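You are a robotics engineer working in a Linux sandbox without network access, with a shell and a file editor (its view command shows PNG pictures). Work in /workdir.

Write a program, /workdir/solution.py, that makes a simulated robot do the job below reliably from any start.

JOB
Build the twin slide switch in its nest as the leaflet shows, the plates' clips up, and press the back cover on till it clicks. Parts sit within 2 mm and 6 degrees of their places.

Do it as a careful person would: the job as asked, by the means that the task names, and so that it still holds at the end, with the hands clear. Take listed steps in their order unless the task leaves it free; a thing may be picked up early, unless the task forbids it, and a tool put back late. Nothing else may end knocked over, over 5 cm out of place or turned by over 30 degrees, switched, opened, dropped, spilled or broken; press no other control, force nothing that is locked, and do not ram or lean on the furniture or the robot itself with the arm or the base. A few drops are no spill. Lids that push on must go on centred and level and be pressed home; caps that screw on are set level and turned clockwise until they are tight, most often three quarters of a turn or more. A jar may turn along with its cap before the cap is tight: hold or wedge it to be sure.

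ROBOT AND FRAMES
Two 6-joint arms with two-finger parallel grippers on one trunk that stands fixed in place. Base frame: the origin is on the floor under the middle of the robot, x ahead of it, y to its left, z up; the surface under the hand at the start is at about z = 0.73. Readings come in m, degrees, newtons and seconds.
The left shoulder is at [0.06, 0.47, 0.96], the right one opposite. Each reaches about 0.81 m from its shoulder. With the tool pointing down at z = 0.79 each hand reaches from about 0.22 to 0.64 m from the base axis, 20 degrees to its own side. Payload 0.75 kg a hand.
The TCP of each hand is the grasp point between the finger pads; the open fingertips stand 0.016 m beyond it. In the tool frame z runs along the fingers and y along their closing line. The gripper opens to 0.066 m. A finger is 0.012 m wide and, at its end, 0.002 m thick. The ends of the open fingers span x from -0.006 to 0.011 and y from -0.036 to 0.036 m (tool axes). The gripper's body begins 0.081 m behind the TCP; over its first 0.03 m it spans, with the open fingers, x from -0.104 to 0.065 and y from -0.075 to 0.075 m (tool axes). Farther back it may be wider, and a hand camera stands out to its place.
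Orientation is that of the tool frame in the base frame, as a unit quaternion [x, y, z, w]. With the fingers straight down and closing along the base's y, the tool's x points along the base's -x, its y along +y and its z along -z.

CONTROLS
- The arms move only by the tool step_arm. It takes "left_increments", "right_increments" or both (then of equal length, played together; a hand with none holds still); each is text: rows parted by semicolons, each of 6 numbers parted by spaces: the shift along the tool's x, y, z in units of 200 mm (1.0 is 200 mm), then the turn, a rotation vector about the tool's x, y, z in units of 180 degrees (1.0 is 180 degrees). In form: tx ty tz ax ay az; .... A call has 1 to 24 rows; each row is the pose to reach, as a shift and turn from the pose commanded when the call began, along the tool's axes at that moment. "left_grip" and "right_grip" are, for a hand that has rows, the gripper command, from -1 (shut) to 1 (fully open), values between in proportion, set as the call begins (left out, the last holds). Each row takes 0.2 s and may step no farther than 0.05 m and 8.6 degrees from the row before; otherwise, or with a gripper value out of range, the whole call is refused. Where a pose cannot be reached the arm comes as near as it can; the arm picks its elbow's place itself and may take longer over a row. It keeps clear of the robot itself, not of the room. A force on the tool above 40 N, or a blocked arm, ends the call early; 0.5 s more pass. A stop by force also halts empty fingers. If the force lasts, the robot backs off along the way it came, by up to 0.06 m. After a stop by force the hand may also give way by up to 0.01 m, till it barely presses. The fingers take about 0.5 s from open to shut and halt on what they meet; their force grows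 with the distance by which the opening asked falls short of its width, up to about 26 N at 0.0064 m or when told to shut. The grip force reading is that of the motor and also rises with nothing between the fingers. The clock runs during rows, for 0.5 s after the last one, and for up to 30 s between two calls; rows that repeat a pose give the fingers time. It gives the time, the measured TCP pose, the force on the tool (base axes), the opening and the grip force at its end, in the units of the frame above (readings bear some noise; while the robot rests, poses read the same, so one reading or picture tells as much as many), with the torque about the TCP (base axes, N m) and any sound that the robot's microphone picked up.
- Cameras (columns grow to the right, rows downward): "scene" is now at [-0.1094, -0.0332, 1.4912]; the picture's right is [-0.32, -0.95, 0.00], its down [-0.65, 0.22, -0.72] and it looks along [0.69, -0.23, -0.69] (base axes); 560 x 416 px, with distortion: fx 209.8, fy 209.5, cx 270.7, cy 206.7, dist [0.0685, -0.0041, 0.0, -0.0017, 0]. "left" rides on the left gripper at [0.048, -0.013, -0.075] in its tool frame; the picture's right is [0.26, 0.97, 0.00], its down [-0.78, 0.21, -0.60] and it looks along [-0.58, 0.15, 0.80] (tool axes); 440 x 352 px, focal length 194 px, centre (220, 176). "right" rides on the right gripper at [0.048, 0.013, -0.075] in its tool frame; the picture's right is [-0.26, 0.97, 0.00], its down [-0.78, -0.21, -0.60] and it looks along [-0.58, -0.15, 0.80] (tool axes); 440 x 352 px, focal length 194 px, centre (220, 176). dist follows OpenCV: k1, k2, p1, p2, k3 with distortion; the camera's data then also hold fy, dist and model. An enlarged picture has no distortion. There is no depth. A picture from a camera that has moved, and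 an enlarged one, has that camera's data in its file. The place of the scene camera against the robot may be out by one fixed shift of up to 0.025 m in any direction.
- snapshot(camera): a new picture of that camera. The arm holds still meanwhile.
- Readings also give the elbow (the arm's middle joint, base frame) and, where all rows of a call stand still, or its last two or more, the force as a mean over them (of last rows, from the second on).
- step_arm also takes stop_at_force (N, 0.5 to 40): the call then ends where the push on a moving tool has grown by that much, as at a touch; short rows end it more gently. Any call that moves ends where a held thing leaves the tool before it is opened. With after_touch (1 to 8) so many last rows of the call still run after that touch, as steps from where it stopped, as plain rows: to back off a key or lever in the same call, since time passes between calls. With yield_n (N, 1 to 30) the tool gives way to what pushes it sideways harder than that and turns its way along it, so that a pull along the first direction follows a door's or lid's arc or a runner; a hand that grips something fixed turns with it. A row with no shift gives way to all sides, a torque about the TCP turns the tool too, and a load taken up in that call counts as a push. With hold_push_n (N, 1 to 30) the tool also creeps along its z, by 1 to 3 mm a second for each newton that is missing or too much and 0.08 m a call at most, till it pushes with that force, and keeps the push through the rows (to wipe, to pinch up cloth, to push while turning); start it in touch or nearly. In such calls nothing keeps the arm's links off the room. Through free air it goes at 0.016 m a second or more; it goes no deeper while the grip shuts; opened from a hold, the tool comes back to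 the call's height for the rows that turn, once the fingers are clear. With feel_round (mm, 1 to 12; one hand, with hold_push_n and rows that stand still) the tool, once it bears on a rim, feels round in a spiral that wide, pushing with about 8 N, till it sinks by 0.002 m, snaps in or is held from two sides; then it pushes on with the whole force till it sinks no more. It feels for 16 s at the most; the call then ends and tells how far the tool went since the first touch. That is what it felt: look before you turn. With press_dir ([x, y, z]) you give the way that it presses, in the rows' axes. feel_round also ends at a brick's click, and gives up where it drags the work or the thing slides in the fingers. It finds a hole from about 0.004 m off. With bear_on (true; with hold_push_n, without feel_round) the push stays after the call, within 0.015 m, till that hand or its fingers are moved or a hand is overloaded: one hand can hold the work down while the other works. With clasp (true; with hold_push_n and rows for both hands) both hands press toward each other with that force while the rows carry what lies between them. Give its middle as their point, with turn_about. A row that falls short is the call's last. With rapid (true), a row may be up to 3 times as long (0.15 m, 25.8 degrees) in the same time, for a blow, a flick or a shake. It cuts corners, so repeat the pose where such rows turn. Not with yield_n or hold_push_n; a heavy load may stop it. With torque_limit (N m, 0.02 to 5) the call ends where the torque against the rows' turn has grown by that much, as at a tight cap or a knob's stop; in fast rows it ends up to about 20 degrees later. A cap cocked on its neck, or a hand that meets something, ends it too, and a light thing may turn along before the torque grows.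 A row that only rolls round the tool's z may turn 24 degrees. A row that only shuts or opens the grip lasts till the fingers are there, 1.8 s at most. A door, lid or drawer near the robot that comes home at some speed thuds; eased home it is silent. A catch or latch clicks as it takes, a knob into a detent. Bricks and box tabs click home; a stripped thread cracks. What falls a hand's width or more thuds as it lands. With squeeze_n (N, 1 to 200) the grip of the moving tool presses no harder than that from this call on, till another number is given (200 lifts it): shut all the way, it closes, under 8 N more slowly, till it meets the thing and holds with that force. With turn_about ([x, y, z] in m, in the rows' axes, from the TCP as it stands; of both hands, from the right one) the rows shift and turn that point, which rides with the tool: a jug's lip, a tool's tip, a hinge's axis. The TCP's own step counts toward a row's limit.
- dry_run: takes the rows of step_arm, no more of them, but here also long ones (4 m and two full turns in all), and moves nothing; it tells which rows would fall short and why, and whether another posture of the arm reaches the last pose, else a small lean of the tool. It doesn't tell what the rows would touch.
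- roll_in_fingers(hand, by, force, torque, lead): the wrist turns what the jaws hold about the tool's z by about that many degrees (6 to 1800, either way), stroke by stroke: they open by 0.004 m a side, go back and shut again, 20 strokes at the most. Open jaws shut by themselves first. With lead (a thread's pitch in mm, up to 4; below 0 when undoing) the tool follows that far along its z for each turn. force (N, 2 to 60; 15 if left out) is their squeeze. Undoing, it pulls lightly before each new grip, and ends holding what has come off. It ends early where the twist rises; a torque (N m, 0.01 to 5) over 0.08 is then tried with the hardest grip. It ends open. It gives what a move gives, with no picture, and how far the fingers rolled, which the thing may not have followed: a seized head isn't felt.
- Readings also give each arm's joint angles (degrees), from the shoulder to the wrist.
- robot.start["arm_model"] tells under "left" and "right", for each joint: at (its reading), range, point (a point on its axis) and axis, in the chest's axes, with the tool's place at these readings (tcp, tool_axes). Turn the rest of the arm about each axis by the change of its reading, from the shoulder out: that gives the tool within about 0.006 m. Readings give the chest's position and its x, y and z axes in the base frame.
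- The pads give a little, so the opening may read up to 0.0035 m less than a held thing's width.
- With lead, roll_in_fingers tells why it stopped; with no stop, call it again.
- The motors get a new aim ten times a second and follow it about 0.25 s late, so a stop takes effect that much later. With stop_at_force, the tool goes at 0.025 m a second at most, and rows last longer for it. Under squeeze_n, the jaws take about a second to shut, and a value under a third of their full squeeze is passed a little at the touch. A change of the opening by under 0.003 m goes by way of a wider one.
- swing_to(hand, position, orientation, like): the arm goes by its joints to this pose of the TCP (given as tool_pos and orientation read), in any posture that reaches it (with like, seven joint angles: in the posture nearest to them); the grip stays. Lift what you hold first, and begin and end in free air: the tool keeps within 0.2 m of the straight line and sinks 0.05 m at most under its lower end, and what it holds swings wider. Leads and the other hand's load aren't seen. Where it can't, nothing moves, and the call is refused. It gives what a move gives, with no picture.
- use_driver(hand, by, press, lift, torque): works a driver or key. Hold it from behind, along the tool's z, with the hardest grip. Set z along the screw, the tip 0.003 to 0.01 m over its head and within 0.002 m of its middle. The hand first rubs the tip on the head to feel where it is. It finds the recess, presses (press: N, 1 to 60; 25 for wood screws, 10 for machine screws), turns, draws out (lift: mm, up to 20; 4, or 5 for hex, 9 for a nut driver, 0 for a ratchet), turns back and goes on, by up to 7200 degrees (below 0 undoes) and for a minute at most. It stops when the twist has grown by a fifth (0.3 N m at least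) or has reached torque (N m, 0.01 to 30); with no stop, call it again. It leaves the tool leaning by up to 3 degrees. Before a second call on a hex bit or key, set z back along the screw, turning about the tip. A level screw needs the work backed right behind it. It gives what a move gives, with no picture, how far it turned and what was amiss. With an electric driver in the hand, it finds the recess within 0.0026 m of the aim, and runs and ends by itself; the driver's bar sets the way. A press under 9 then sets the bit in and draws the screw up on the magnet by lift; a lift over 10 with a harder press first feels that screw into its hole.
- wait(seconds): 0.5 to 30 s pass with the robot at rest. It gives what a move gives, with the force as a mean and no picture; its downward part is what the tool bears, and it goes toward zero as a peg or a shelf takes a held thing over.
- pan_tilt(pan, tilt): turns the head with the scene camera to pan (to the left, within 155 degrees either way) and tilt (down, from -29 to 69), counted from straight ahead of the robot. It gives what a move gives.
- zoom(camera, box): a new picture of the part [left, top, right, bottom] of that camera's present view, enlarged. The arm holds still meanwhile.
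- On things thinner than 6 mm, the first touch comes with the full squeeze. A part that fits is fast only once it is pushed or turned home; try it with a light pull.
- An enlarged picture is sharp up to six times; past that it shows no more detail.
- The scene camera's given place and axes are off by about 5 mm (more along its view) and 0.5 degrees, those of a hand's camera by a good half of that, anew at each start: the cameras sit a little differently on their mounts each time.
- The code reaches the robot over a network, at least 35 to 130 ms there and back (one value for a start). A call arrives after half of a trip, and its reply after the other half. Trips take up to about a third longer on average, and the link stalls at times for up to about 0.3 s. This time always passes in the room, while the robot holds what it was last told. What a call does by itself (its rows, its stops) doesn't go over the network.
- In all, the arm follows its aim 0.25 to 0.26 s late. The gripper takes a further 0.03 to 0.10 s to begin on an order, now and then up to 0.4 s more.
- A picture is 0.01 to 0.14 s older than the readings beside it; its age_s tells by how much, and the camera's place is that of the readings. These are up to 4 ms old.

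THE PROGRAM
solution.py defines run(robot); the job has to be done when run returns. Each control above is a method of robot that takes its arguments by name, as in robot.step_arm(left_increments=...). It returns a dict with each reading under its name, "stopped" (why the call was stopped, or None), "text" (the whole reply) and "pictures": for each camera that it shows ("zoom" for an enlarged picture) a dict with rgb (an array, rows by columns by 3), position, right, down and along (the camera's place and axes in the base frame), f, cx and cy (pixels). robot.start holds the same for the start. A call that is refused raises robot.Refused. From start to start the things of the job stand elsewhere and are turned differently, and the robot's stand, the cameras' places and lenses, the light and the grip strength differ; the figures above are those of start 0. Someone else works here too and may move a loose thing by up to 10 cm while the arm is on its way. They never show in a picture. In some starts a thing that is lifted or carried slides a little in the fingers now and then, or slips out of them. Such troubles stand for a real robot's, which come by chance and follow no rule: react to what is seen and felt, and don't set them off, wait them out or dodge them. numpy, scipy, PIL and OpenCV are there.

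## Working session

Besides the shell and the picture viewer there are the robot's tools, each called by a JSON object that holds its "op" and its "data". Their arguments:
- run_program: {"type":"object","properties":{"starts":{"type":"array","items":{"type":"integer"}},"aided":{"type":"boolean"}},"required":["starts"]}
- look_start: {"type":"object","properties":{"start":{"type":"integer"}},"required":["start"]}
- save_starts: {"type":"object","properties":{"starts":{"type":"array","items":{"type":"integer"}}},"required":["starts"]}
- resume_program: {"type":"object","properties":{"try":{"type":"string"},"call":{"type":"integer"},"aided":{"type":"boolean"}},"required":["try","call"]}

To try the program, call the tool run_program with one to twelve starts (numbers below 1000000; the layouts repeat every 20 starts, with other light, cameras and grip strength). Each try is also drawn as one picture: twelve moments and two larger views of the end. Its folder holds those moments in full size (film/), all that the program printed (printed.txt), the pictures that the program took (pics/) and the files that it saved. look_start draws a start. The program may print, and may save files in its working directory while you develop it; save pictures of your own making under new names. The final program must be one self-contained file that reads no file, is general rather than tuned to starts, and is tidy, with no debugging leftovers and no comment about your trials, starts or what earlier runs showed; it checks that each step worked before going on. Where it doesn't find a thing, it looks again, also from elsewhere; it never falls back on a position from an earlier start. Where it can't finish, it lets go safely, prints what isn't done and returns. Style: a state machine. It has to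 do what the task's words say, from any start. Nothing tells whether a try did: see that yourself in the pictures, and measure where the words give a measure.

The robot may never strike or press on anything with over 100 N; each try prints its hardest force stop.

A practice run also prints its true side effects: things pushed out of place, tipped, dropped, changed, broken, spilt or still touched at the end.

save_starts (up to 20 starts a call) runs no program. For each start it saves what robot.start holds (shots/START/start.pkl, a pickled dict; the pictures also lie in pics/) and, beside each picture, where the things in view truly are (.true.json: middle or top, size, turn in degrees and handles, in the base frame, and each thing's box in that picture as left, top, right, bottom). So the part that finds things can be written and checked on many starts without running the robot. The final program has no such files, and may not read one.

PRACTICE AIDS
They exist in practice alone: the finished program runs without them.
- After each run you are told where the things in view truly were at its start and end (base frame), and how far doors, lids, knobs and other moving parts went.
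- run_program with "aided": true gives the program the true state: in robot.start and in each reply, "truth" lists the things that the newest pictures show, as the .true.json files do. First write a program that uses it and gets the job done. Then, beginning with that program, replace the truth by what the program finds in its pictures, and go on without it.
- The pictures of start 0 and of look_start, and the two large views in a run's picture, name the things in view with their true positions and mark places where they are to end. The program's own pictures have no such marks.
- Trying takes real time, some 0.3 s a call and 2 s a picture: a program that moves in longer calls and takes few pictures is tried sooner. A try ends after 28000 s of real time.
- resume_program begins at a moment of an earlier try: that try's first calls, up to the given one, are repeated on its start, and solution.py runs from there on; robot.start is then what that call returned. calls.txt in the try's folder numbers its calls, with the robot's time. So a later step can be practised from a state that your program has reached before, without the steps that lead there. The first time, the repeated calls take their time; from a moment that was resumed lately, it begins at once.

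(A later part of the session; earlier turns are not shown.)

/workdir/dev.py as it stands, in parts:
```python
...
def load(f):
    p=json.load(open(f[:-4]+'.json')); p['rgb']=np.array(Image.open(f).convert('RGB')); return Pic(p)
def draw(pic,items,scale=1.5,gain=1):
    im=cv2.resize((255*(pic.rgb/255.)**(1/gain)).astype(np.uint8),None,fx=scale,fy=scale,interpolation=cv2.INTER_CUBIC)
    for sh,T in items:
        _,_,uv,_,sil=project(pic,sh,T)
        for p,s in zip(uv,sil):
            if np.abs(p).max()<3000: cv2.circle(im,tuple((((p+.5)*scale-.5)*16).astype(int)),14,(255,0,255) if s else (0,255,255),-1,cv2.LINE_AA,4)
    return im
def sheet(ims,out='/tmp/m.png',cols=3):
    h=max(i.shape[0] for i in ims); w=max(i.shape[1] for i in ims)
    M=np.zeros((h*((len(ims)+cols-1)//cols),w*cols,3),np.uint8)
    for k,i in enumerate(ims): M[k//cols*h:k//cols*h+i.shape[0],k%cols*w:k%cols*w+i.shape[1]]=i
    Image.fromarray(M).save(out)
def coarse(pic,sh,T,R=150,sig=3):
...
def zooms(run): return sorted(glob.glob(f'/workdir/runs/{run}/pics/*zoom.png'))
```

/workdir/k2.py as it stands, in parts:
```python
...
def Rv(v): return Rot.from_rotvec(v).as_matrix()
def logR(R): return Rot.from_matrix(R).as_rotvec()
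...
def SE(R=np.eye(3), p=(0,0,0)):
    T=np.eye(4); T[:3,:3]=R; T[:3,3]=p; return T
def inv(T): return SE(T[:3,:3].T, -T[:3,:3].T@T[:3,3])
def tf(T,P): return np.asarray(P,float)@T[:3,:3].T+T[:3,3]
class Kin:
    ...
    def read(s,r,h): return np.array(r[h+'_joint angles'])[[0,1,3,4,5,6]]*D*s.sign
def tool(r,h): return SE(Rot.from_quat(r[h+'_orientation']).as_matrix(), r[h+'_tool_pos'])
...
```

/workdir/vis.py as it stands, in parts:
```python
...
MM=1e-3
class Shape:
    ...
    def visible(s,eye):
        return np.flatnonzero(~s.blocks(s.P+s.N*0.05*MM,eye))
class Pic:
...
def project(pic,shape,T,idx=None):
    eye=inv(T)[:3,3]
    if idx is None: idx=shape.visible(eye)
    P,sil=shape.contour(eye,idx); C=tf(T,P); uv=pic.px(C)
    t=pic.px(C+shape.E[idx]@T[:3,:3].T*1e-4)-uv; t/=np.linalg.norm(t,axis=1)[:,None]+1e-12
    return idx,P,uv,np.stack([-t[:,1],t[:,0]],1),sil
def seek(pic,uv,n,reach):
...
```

View /tmp/m.png

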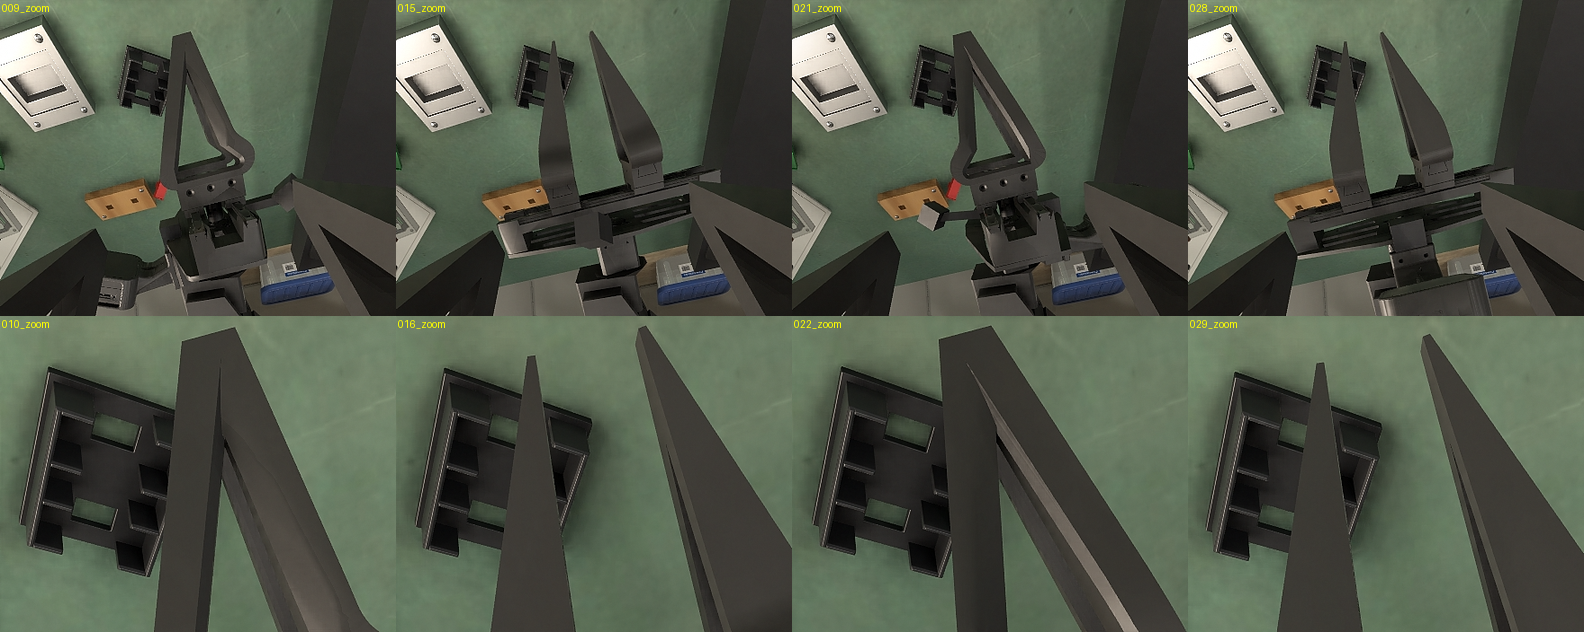

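View /tmp/m2.png

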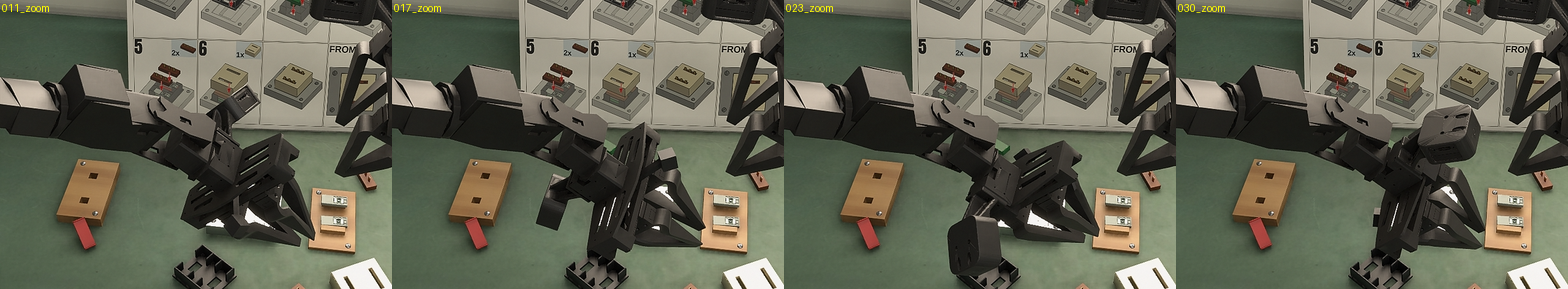

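```bash
cd /workdir; export OMP_NUM_THREADS=1 OPENBLAS_NUM_THREADS=1; cat > fit2.py <<'EOF'
exec(open('/workdir/dev.py').read())
class Fing(Shape):
    def __init__(s,p,gap):
        P=[];E=[];U=[];V=[];s.pl=[]
        for sy in (-1,1):
            faces=[((1,0,p['sp']/100),p['xp']+16*p['sp']/100),((0,sy,p['sy']/100),gap/2+p['t']+16*p['sy']/100),((-1,0,p['sm']/100),p['xm']+16*p['sm']/100),((0,-sy,p['si']/100),-gap/2+p['g']+16*p['si']/100),((0,0,1),16),((0,0,-1),40)]
            n=np.array([f[0] for f in faces],float); d=np.array([f[1] for f in faces])*MM
            k=np.linalg.norm(n,axis=1); n/=k[:,None]; d/=k; s.pl.append((n,d))
            for i in range(4):
                for a,b,c,e,m in ((i,(i+1)%4,4,5,28),(i,4,(i+1)%4,(i-1)%4,8 if i%2 else 2)):
                    A=np.linalg.solve(n[[a,b,c]],d[[a,b,c]]); B=np.linalg.solve(n[[a,b,e]],d[[a,b,e]])
                    for t in (np.arange(m)+.7)/(m+.4): P.append(A+(B-A)*t); E.append((B-A)/np.linalg.norm(B-A)); U.append(n[a]); V.append(n[b])
        s.P,s.E,s.U,s.V=map(np.array,(P,E,U,V)); s.N=s.U+s.V; s.r=np.zeros(len(P)); s.convex=s.r==0; s.centre=np.zeros(3)
    def blocks(s,P,eye,grow=0.):
        hit=np.zeros(len(P),bool)
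        for n,d in s.pl:
            den=(eye-P)@n.T; t=(d+grow-P@n.T)/np.where(np.abs(den)<1e-12,1e-12,den)
            t0=np.where(den<0,t,0).max(1); t1=np.where(den>=0,t,1).min(1); hit|=t1>np.maximum(t0,0)
        return hit
def bund(views,Ts,par,free,sched):
    for reach,fp in sched:
        names=free if fp else []; n6=6*len(Ts); H=np.zeros((n6+len(names),)*2); g=np.zeros(len(H)); rs=[]
        for pic,gap,i in views:
            T=Ts[i]; sh=Fing(par,gap); idx,P,uv,n,sil=project(pic,sh,T)
            ok=(uv>3).all(1)&(uv<[pic.w-4,pic.h-4]).all(1); idx,P,uv,n,sil=[a[ok] for a in (idx,P,uv,n,sil)]
            d,st=seek(pic,uv,n,reach); w=np.minimum(st/15,1)/(1+(d/(0.3*reach))**2)**2*np.where(sil,1,0.2)
            C=tf(T,P); a=np.c_[n*pic.f/C[:,2:],-(n*(uv-pic.c)).sum(1)/C[:,2]]@T[:3,:3]
            J=np.zeros((len(d),len(H))); J[:,6*i:6*i+6]=np.c_[a,np.cross(P,a)]
            for k,nm in enumerate(names): J[:,n6+k]=((project(pic,Fing({**par,nm:par[nm]+.01},gap),T,idx)[2]-uv)*n).sum(1)/0.01
            H+=J.T@(J*w[:,None]); g+=J.T@(w*d); rs.append(np.sqrt((w*d*d).sum()/w.sum()))
        H+=np.diag(np.r_[np.tile([1e4]*3+[1e3]*3,len(Ts)),[1.]*len(names)]); x=np.linalg.solve(H,g)
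        for i in range(len(Ts)): Ts[i]=Ts[i]@SE(Rv(x[6*i+3:6*i+6]),x[6*i:6*i+3])
        for k,nm in enumerate(names): par[nm]+=x[n6+k]
    print(np.array(rs)); sd=np.sqrt(np.diag(np.linalg.inv(H))[n6:])*0.7; print(' '.join('%s=%.2f(%.2f)'%(k,par[k],s) for k,s in zip(names,sd)))
if __name__=='__main__':
    par=dict(xp=5.,xm=5.,sp=30.,sm=30.,t=1.6,sy=20.,si=0.,g=0.)
    L=pickle.load(open('runs/012_start9/log.pkl','rb')); z=zooms('012_start9'); views=[];Ts=[]
    for k,r in enumerate([r for n,kw,r in L if n=='wait']):
        for j in (0,1):
            pic=load(z[3*k+j]); views.append((pic,r['left_finger_gap']*1000,k))
        Ts.append(coarse(pic,Fing(par,19.8),inv(pic.T)@tool(r,'left')))
    T0=[]
    for s in range(20):
        st=pickle.load(open(f'shots/{s}/start.pkl','rb'))
        for h in ('left','right'):
            pic=Pic(st['pictures'][h]); views.append((pic,66.,len(Ts))); Ts.append(inv(pic.T)@tool(st,h)); T0.append(Ts[-1])
    for run in ('011_start11','011_start31'):
        L=pickle.load(open(f'runs/{run}/log.pkl','rb')); r=[r for n,kw,r in L if n=='wait'][-4:]
        for f,rr in zip(zooms(run)[-4:-1],r): pic=load(f); views.append((pic,rr['left_finger_gap']*1000,len(Ts)))
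        Ts.append(inv(pic.T)@tool(rr,'left'))
    bund(views,Ts,par,['xm','sp','sm','t','sy','si','g'],[(14,0)]*3+[(10,0)]*2+[(10,1)]*5+[(6,1)]*5+[(3,1)]*6+[(2,1)]*4)
    E=np.array([np.r_[(inv(a)@b)[:3,3]*1000,logR((inv(a)@b)[:3,:3])/D] for a,b in zip(T0,Ts[5:45])])
    print('left',np.median(E[::2],0),E[::2].std(0)); print('right',np.median(E[1::2],0),E[1::2].std(0))
    for k in (0,1):
        C=np.array([np.r_[inv(b)[:3,3]*1000,logR(inv(b)[:3,:3])/D] for b in Ts[5+k:45:2]]); print(np.median(C,0),C.std(0))
        C=np.array([np.r_[inv(b)[:3,3]*1000,logR(inv(b)[:3,:3])/D] for b in T0[k::2]]); print(np.median(C,0),C.std(0))
    sheet([draw(views[i][0],[(Fing(par,views[i][1]),Ts[views[i][2]])],1.1,1.6) for i in (1,3,9,10,50,52)])
EOF
python3 fit2.py
```

```text
[0.21 0.16 0.3  0.25 0.21 0.17 0.3  0.33 0.28 0.18 0.14 0.17 0.14 0.25 0.31 0.17 0.14 0.18 0.14 0.26 0.16 0.3  0.28 0.17 0.14 0.16 0.15 0.14 0.12 0.15 0.14 0.15 0.22 0.13 0.17 0.17 0.2  0.18 0.24
 0.16 0.24 0.15 0.21 0.21 0.14 0.18 0.21 0.16 0.15 0.18 0.39 0.51 0.46 0.47 0.39 0.37]
xm=4.73(0.05) sp=25.25(0.29) sm=19.54(0.34) t=1.04(0.09) sy=20.92(0.18) si=-0.59(0.12) g=0.13(0.07)
left [ 3.81 -0.29  0.19 -1.59 -0.57 -0.66] [1.57 1.8  3.15 3.95 2.95 1.32]
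right [ 2.91  0.8  -0.87  1.68 -1.04  0.41] [1.5  1.48 2.97 1.18 0.5  3.16]
[ 44.48 -10.35 -75.81 -29.19 -24.4   72.71] [3.9  6.79 3.63 4.23 3.44 0.79]
[ 48.7  -13.25 -74.85 -31.17 -23.99  72.41] [0.59 0.71 0.16 0.07 0.08 0.06]
[ 43.97   9.47 -74.87 -25.9  -31.08 101.18] [1.62 4.6  3.06 1.19 1.77 2.92]
[ 48.25  12.68 -74.71 -25.63 -33.37 100.81] [0.34 0.19 0.21 0.08 0.09 0.07]
```

View /tmp/m.png

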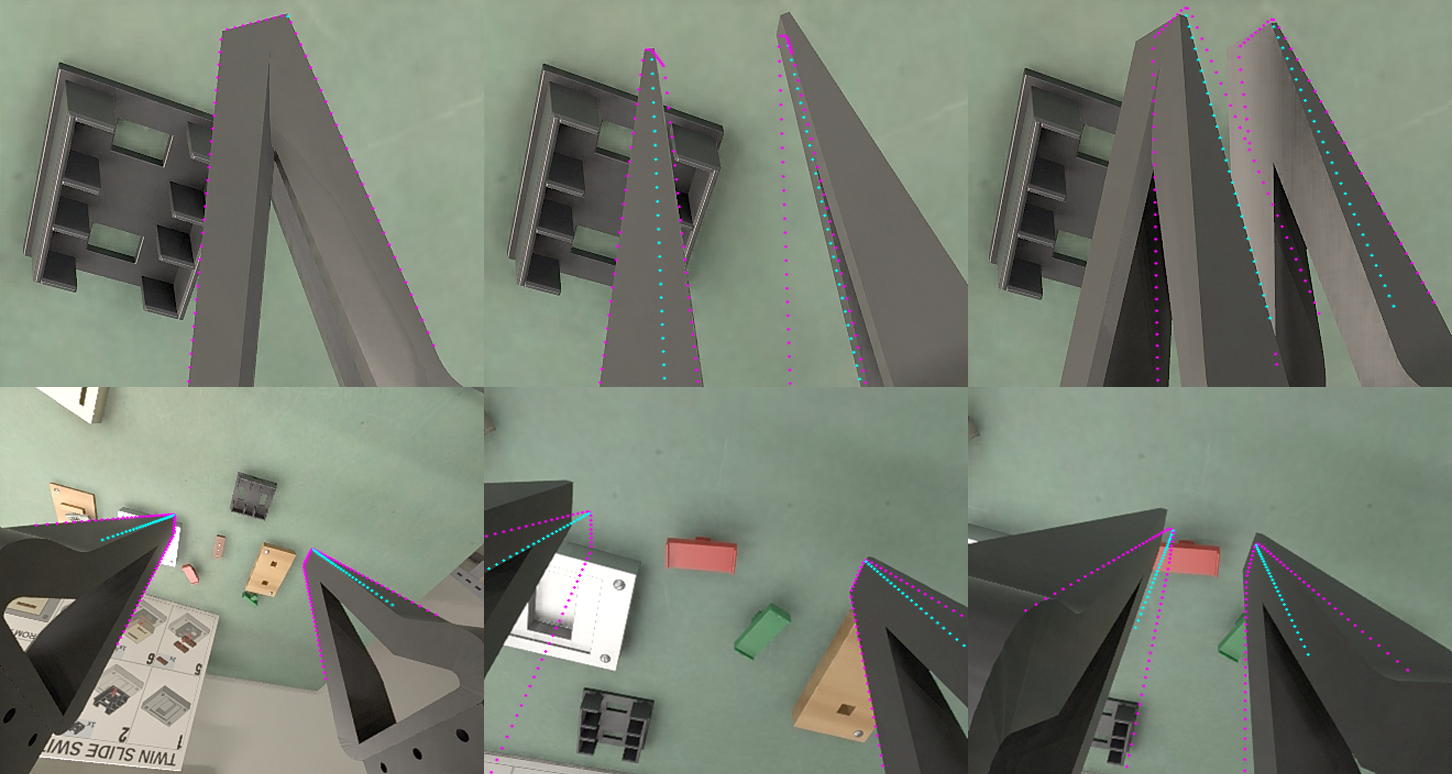

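```bash
cd /workdir; export OMP_NUM_THREADS=1 OPENBLAS_NUM_THREADS=1; python3 - <<'EOF'
s=open('fit2.py').read()
s=s.replace("par=dict(xp=5.,xm=5.,sp=30.,sm=30.,t=1.6,sy=20.,si=0.,g=0.)","par=dict(xp=8.,xm=2.,sp=25.,sm=22.,t=1.3,sy=21.,si=0.,g=0.)")
s=s.replace("Ts.append(coarse(pic,Fing(par,19.8),inv(pic.T)@tool(r,'left')))","Ts.append(coarse(pic,Fing(par,19.8),inv(pic.T)@tool(r,'left')))")
s=s.replace("def bund(views,Ts,par,free,sched):","def bund(views,Ts,par,free,sched):\n    Tn=list(Ts)")
s=s.replace("        H+=np.diag(","""        for i in range(5,len(Ts)):
            E=inv(Ts[i])@Tn[i]; pw=np.array([3/0.003**2]*3+[3/(0.3*D)**2]*3); sl=slice(6*i,6*i+6)
            H[sl,sl]+=np.diag(pw); g[sl]+=pw*np.r_[E[:3,3],logR(E[:3,:3])]
        H+=np.diag(""")
s=s.replace("    bund(views,Ts,par,['xm',","""    for i in range(5,len(Ts)):
        pic,gap,_=[v for v in views if v[2]==i][0]; best=(0,)
        sh=Fing(par,gap); g=cv2.GaussianBlur(pic.im.mean(2),(0,0),1.5*pic.f/194); gx=cv2.Sobel(g,cv2.CV_32F,1,0); gy=cv2.Sobel(g,cv2.CV_32F,0,1); idx=sh.visible(inv(Ts[i])[:3,3])
        for d in np.mgrid[-4:5,-4:5,-4:5:2].reshape(3,-1).T:
            T=Ts[i]@SE(p=d*MM); _,_,uv,n,sil=project(pic,sh,T,idx)
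            sc=np.sqrt(np.abs(pic.at(gx,uv[None])[0]*n[:,0]+pic.at(gy,uv[None])[0]*n[:,1]))[sil].sum()
            if sc>best[0]: best=(sc,T)
        Ts[i]=best[1]
    bund([v for v in views if v[2]<5 and v[0].f<600],Ts,par,[],[(14,0)]*3+[(6,0)]*3)
    bund(views,Ts,par,['xm',""").replace("[(14,0)]*3+[(10,0)]*2+[(10,1)]*5+[(6,1)]*5","[(8,0)]*3+[(8,1)]*6+[(5,1)]*5")
open('fit2.py','w').write(s)
EOF
python3 fit2.py | tail -8
```

```text
 0.19 0.17 0.21 0.18 0.18 0.16 0.18 0.14 0.15 0.16 0.2  0.21 0.2  0.18 0.25 0.29 0.2 ]
xm=1.76(0.04) sp=20.22(0.08) sm=35.69(0.19) t=1.76(0.06) sy=43.71(0.23) si=-9.77(0.09) g=-0.03(0.02)
left [ 1.79 -1.09 -0.4   0.01  0.   -0.06] [2.11 2.07 2.16 0.1  0.08 0.13]
right [-0.31  0.16 -0.97  0.04 -0.02 -0.13] [1.81 1.38 2.58 0.09 0.07 0.11]
[ 47.04 -12.02 -74.57 -31.16 -24.    72.44] [2.1  1.81 2.2  0.06 0.08 0.15]
[ 48.7  -13.25 -74.85 -31.17 -23.99  72.41] [0.59 0.71 0.16 0.07 0.08 0.06]
[ 48.38  12.44 -73.76 -25.66 -33.37 100.91] [1.71 1.41 2.53 0.1  0.08 0.13]
[ 48.25  12.68 -74.71 -25.63 -33.37 100.81] [0.34 0.19 0.21 0.08 0.09 0.07]
```

View /tmp/m.png

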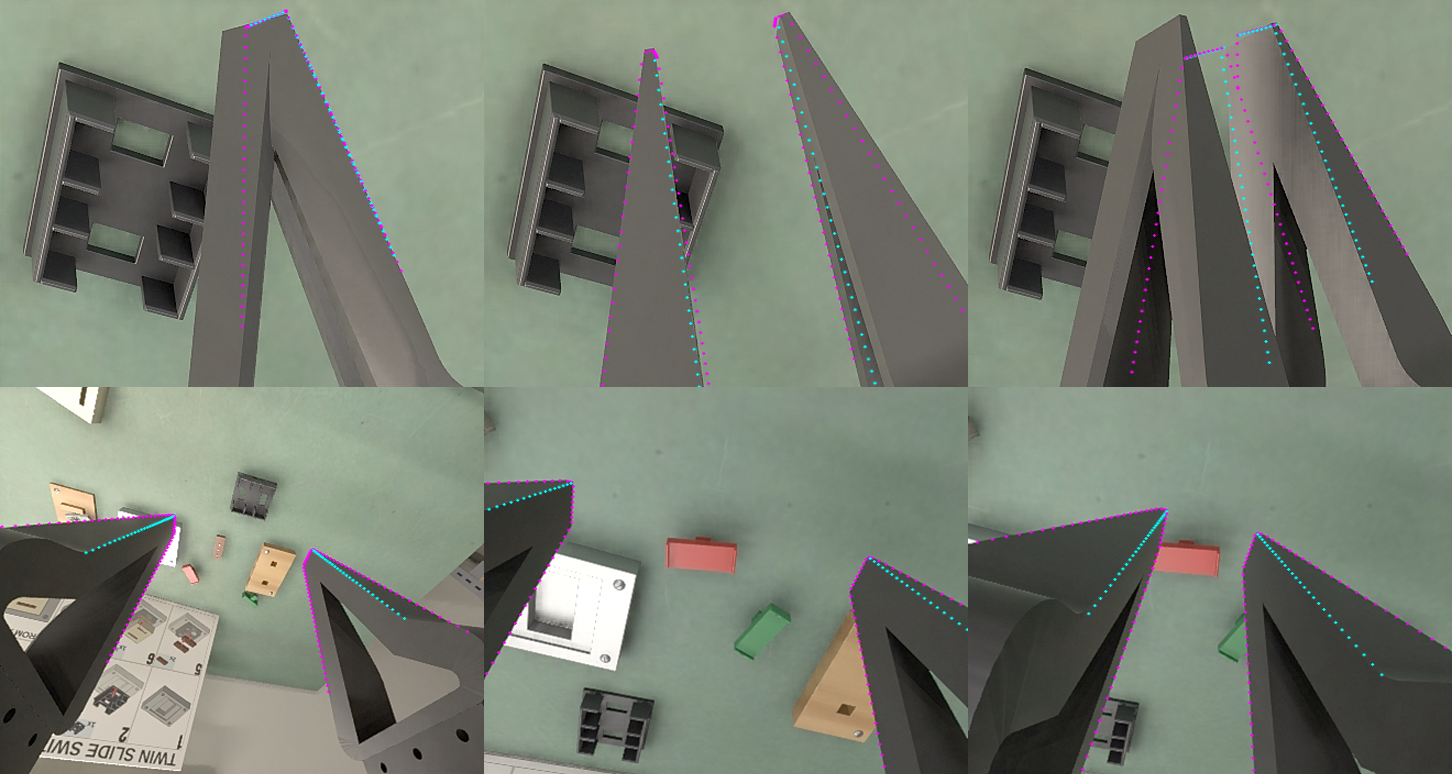

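```bash
cd /workdir; ls; cat k2.py
```

```text
an1.py
an2.py
an3.py
an4.py
dev.py
fit1.py
fit2.py
k2.py
kin.py
lib0.py
mont.py
pics
runs
shots
solution.py
start0
tr.py
vis.py
import numpy as np, pickle
from scipy.spatial.transform import Rotation as Rot
DOWN = np.diag([-1., 1., -1.])
def Rv(v): return Rot.from_rotvec(v).as_matrix()
def logR(R): return Rot.from_matrix(R).as_rotvec()
def rx(a): c,s=np.cos(a),np.sin(a); return np.array([[1,0,0],[0,c,-s],[0,s,c]])
def ry(a): c,s=np.cos(a),np.sin(a); return np.array([[c,0,s],[0,1,0],[-s,0,c]])
def rz(a): c,s=np.cos(a),np.sin(a); return np.array([[c,-s,0],[s,c,0],[0,0,1]])
D=np.pi/180
def SE(R=np.eye(3), p=(0,0,0)):
    T=np.eye(4); T[:3,:3]=R; T[:3,3]=p; return T
def inv(T): return SE(T[:3,:3].T, -T[:3,:3].T@T[:3,3])
def tf(T,P): return np.asarray(P,float)@T[:3,:3].T+T[:3,3]
class Kin:
    def __init__(s, start, h):
        m = start['arm_model'][h]; pt = np.array(m['point'])
        s.S = pt[1] + start['chest position']
        s.L = [np.linalg.norm(pt[3]-pt[1]), np.linalg.norm(pt[5]-pt[3]), np.linalg.norm(np.array(m['tcp'])-pt[5])]
        u = pt[3]-pt[1]; s.bend = np.arctan2(np.hypot(u[0],u[1]),u[2]) - m['at'][1]*D
        s.sign = np.array([1,1,1,1,1,1.]) if h=='right' else np.array([-1,1,1,-1,1,-1.])
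    def fk(s,q):
        a,b = q[1]+s.bend, q[1]+q[2]
        R = rz(q[0])@ry(b)@rz(q[3])@ry(q[4])@rz(q[5])
        w = rz(q[0])@[s.L[0]*np.sin(a)+s.L[1]*np.sin(b),0,s.L[0]*np.cos(a)+s.L[1]*np.cos(b)]
        return SE(R, s.S+w+s.L[2]*R[:,2])
    def ik(s,T):
        w = T[:3,3]-s.L[2]*T[:3,2]-s.S
        d = np.linalg.norm(w); c=(d*d-s.L[0]**2-s.L[1]**2)/(2*s.L[0]*s.L[1])
        if abs(c)>=1: return None
        e = np.arccos(c); q0=np.arctan2(w[1],w[0])
        a = np.arctan2(np.hypot(w[0],w[1]),w[2]) - np.arctan2(s.L[1]*np.sin(e), s.L[0]+s.L[1]*c)
        M = (rz(q0)@ry(a+e)).T@T[:3,:3]
        return np.array([q0,a-s.bend,e+s.bend,np.arctan2(M[1,2],M[0,2]),np.arccos(np.clip(M[2,2],-1,1)),np.arctan2(M[2,1],-M[2,0])])
    def read(s,r,h): return np.array(r[h+'_joint angles'])[[0,1,3,4,5,6]]*D*s.sign
def tool(r,h): return SE(Rot.from_quat(r[h+'_orientation']).as_matrix(), r[h+'_tool_pos'])
def rows_to(T0,Ts):
    out=[]
    for T in Ts:
        E=inv(T0)@T
        out.append(' '.join('%.7f'%v for v in np.r_[E[:3,3]/0.2, logR(E[:3,:3])/np.pi]))
    return '; '.join(out)
class Logged:
    def __init__(s, robot):
        s._r = robot; s.log = [('start', {}, {k:v for k,v in robot.start.items() if k!='pictures'})]; s.start = robot.start; s.Refused = robot.Refused
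    def __getattr__(s, name):
        def f(**kw):
            r = getattr(s._r, name)(**kw)
            s.log.append((name, kw, {k:v for k,v in r.items() if k!='pictures'}))
            return r
        return f
    def save(s): pickle.dump(s.log, open('log.pkl','wb'))
class Arm:
    def __init__(s,robot,h):
        s.robot=robot; s.h=h; s.K=Kin(robot.start,h); s.r=robot.start
        T=tool(s.r,h); T[2,3]+=0.01
        s.r=robot.swing_to(hand=h,position=list(T[:3,3]),orientation=list(Rot.from_matrix(T[:3,:3]).as_quat()))
        s.q=s.K.ik(T)
        p=robot.start['pictures'][h]
        s.cam=inv(tool(robot.start,h))@SE(np.stack([p['right'],p['down'],p['along']],1),p['position']); s.f=p['f']
    def play(s,qs,**kw):
        for i in range(0,len(qs),24):
            s.r=s.robot.step_arm(**{s.h+'_increments':rows_to(s.K.fk(s.q),[s.K.fk(q) for q in qs[i:i+24]])},**kw)
            s.q=qs[i:i+24][-1]
    def line(s,a,b):
        n=1
        while True:
            Ts=[s.K.fk(a+(b-a)*k/n) for k in range(n+1)]
            if all(np.linalg.norm(A[:3,3]-B[:3,3])<0.045 and np.linalg.norm(logR(A[:3,:3].T@B[:3,:3]))<8*D for A,B in zip(Ts,Ts[1:])): break
            n+=1
        return [a+(b-a)*k/n for k in range(1,n+1)]
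    def go(s,q,lift=0.,**kw):
        up=np.array([0,-lift,0,0,0,0])*D
        s.play(s.line(s.q,s.q+up)+s.line(s.q+up,q+up)+s.line(q+up,q) if lift else s.line(s.q,q),**kw)
    def zoom(s,P,half):
        c=tf(inv(tool(s.r,s.h)@s.cam),P); u=220+s.f*c[0]/c[2]; v=176+s.f*c[1]/c[2]
        w=max(half*s.f/c[2],37); h=w*0.8
        u=np.clip(u,w,440-w); v=np.clip(v,h,352-h)
        return s.robot.zoom(camera=s.h,box=[int(u-w),int(v-h),int(u+w),int(v+h)])
```

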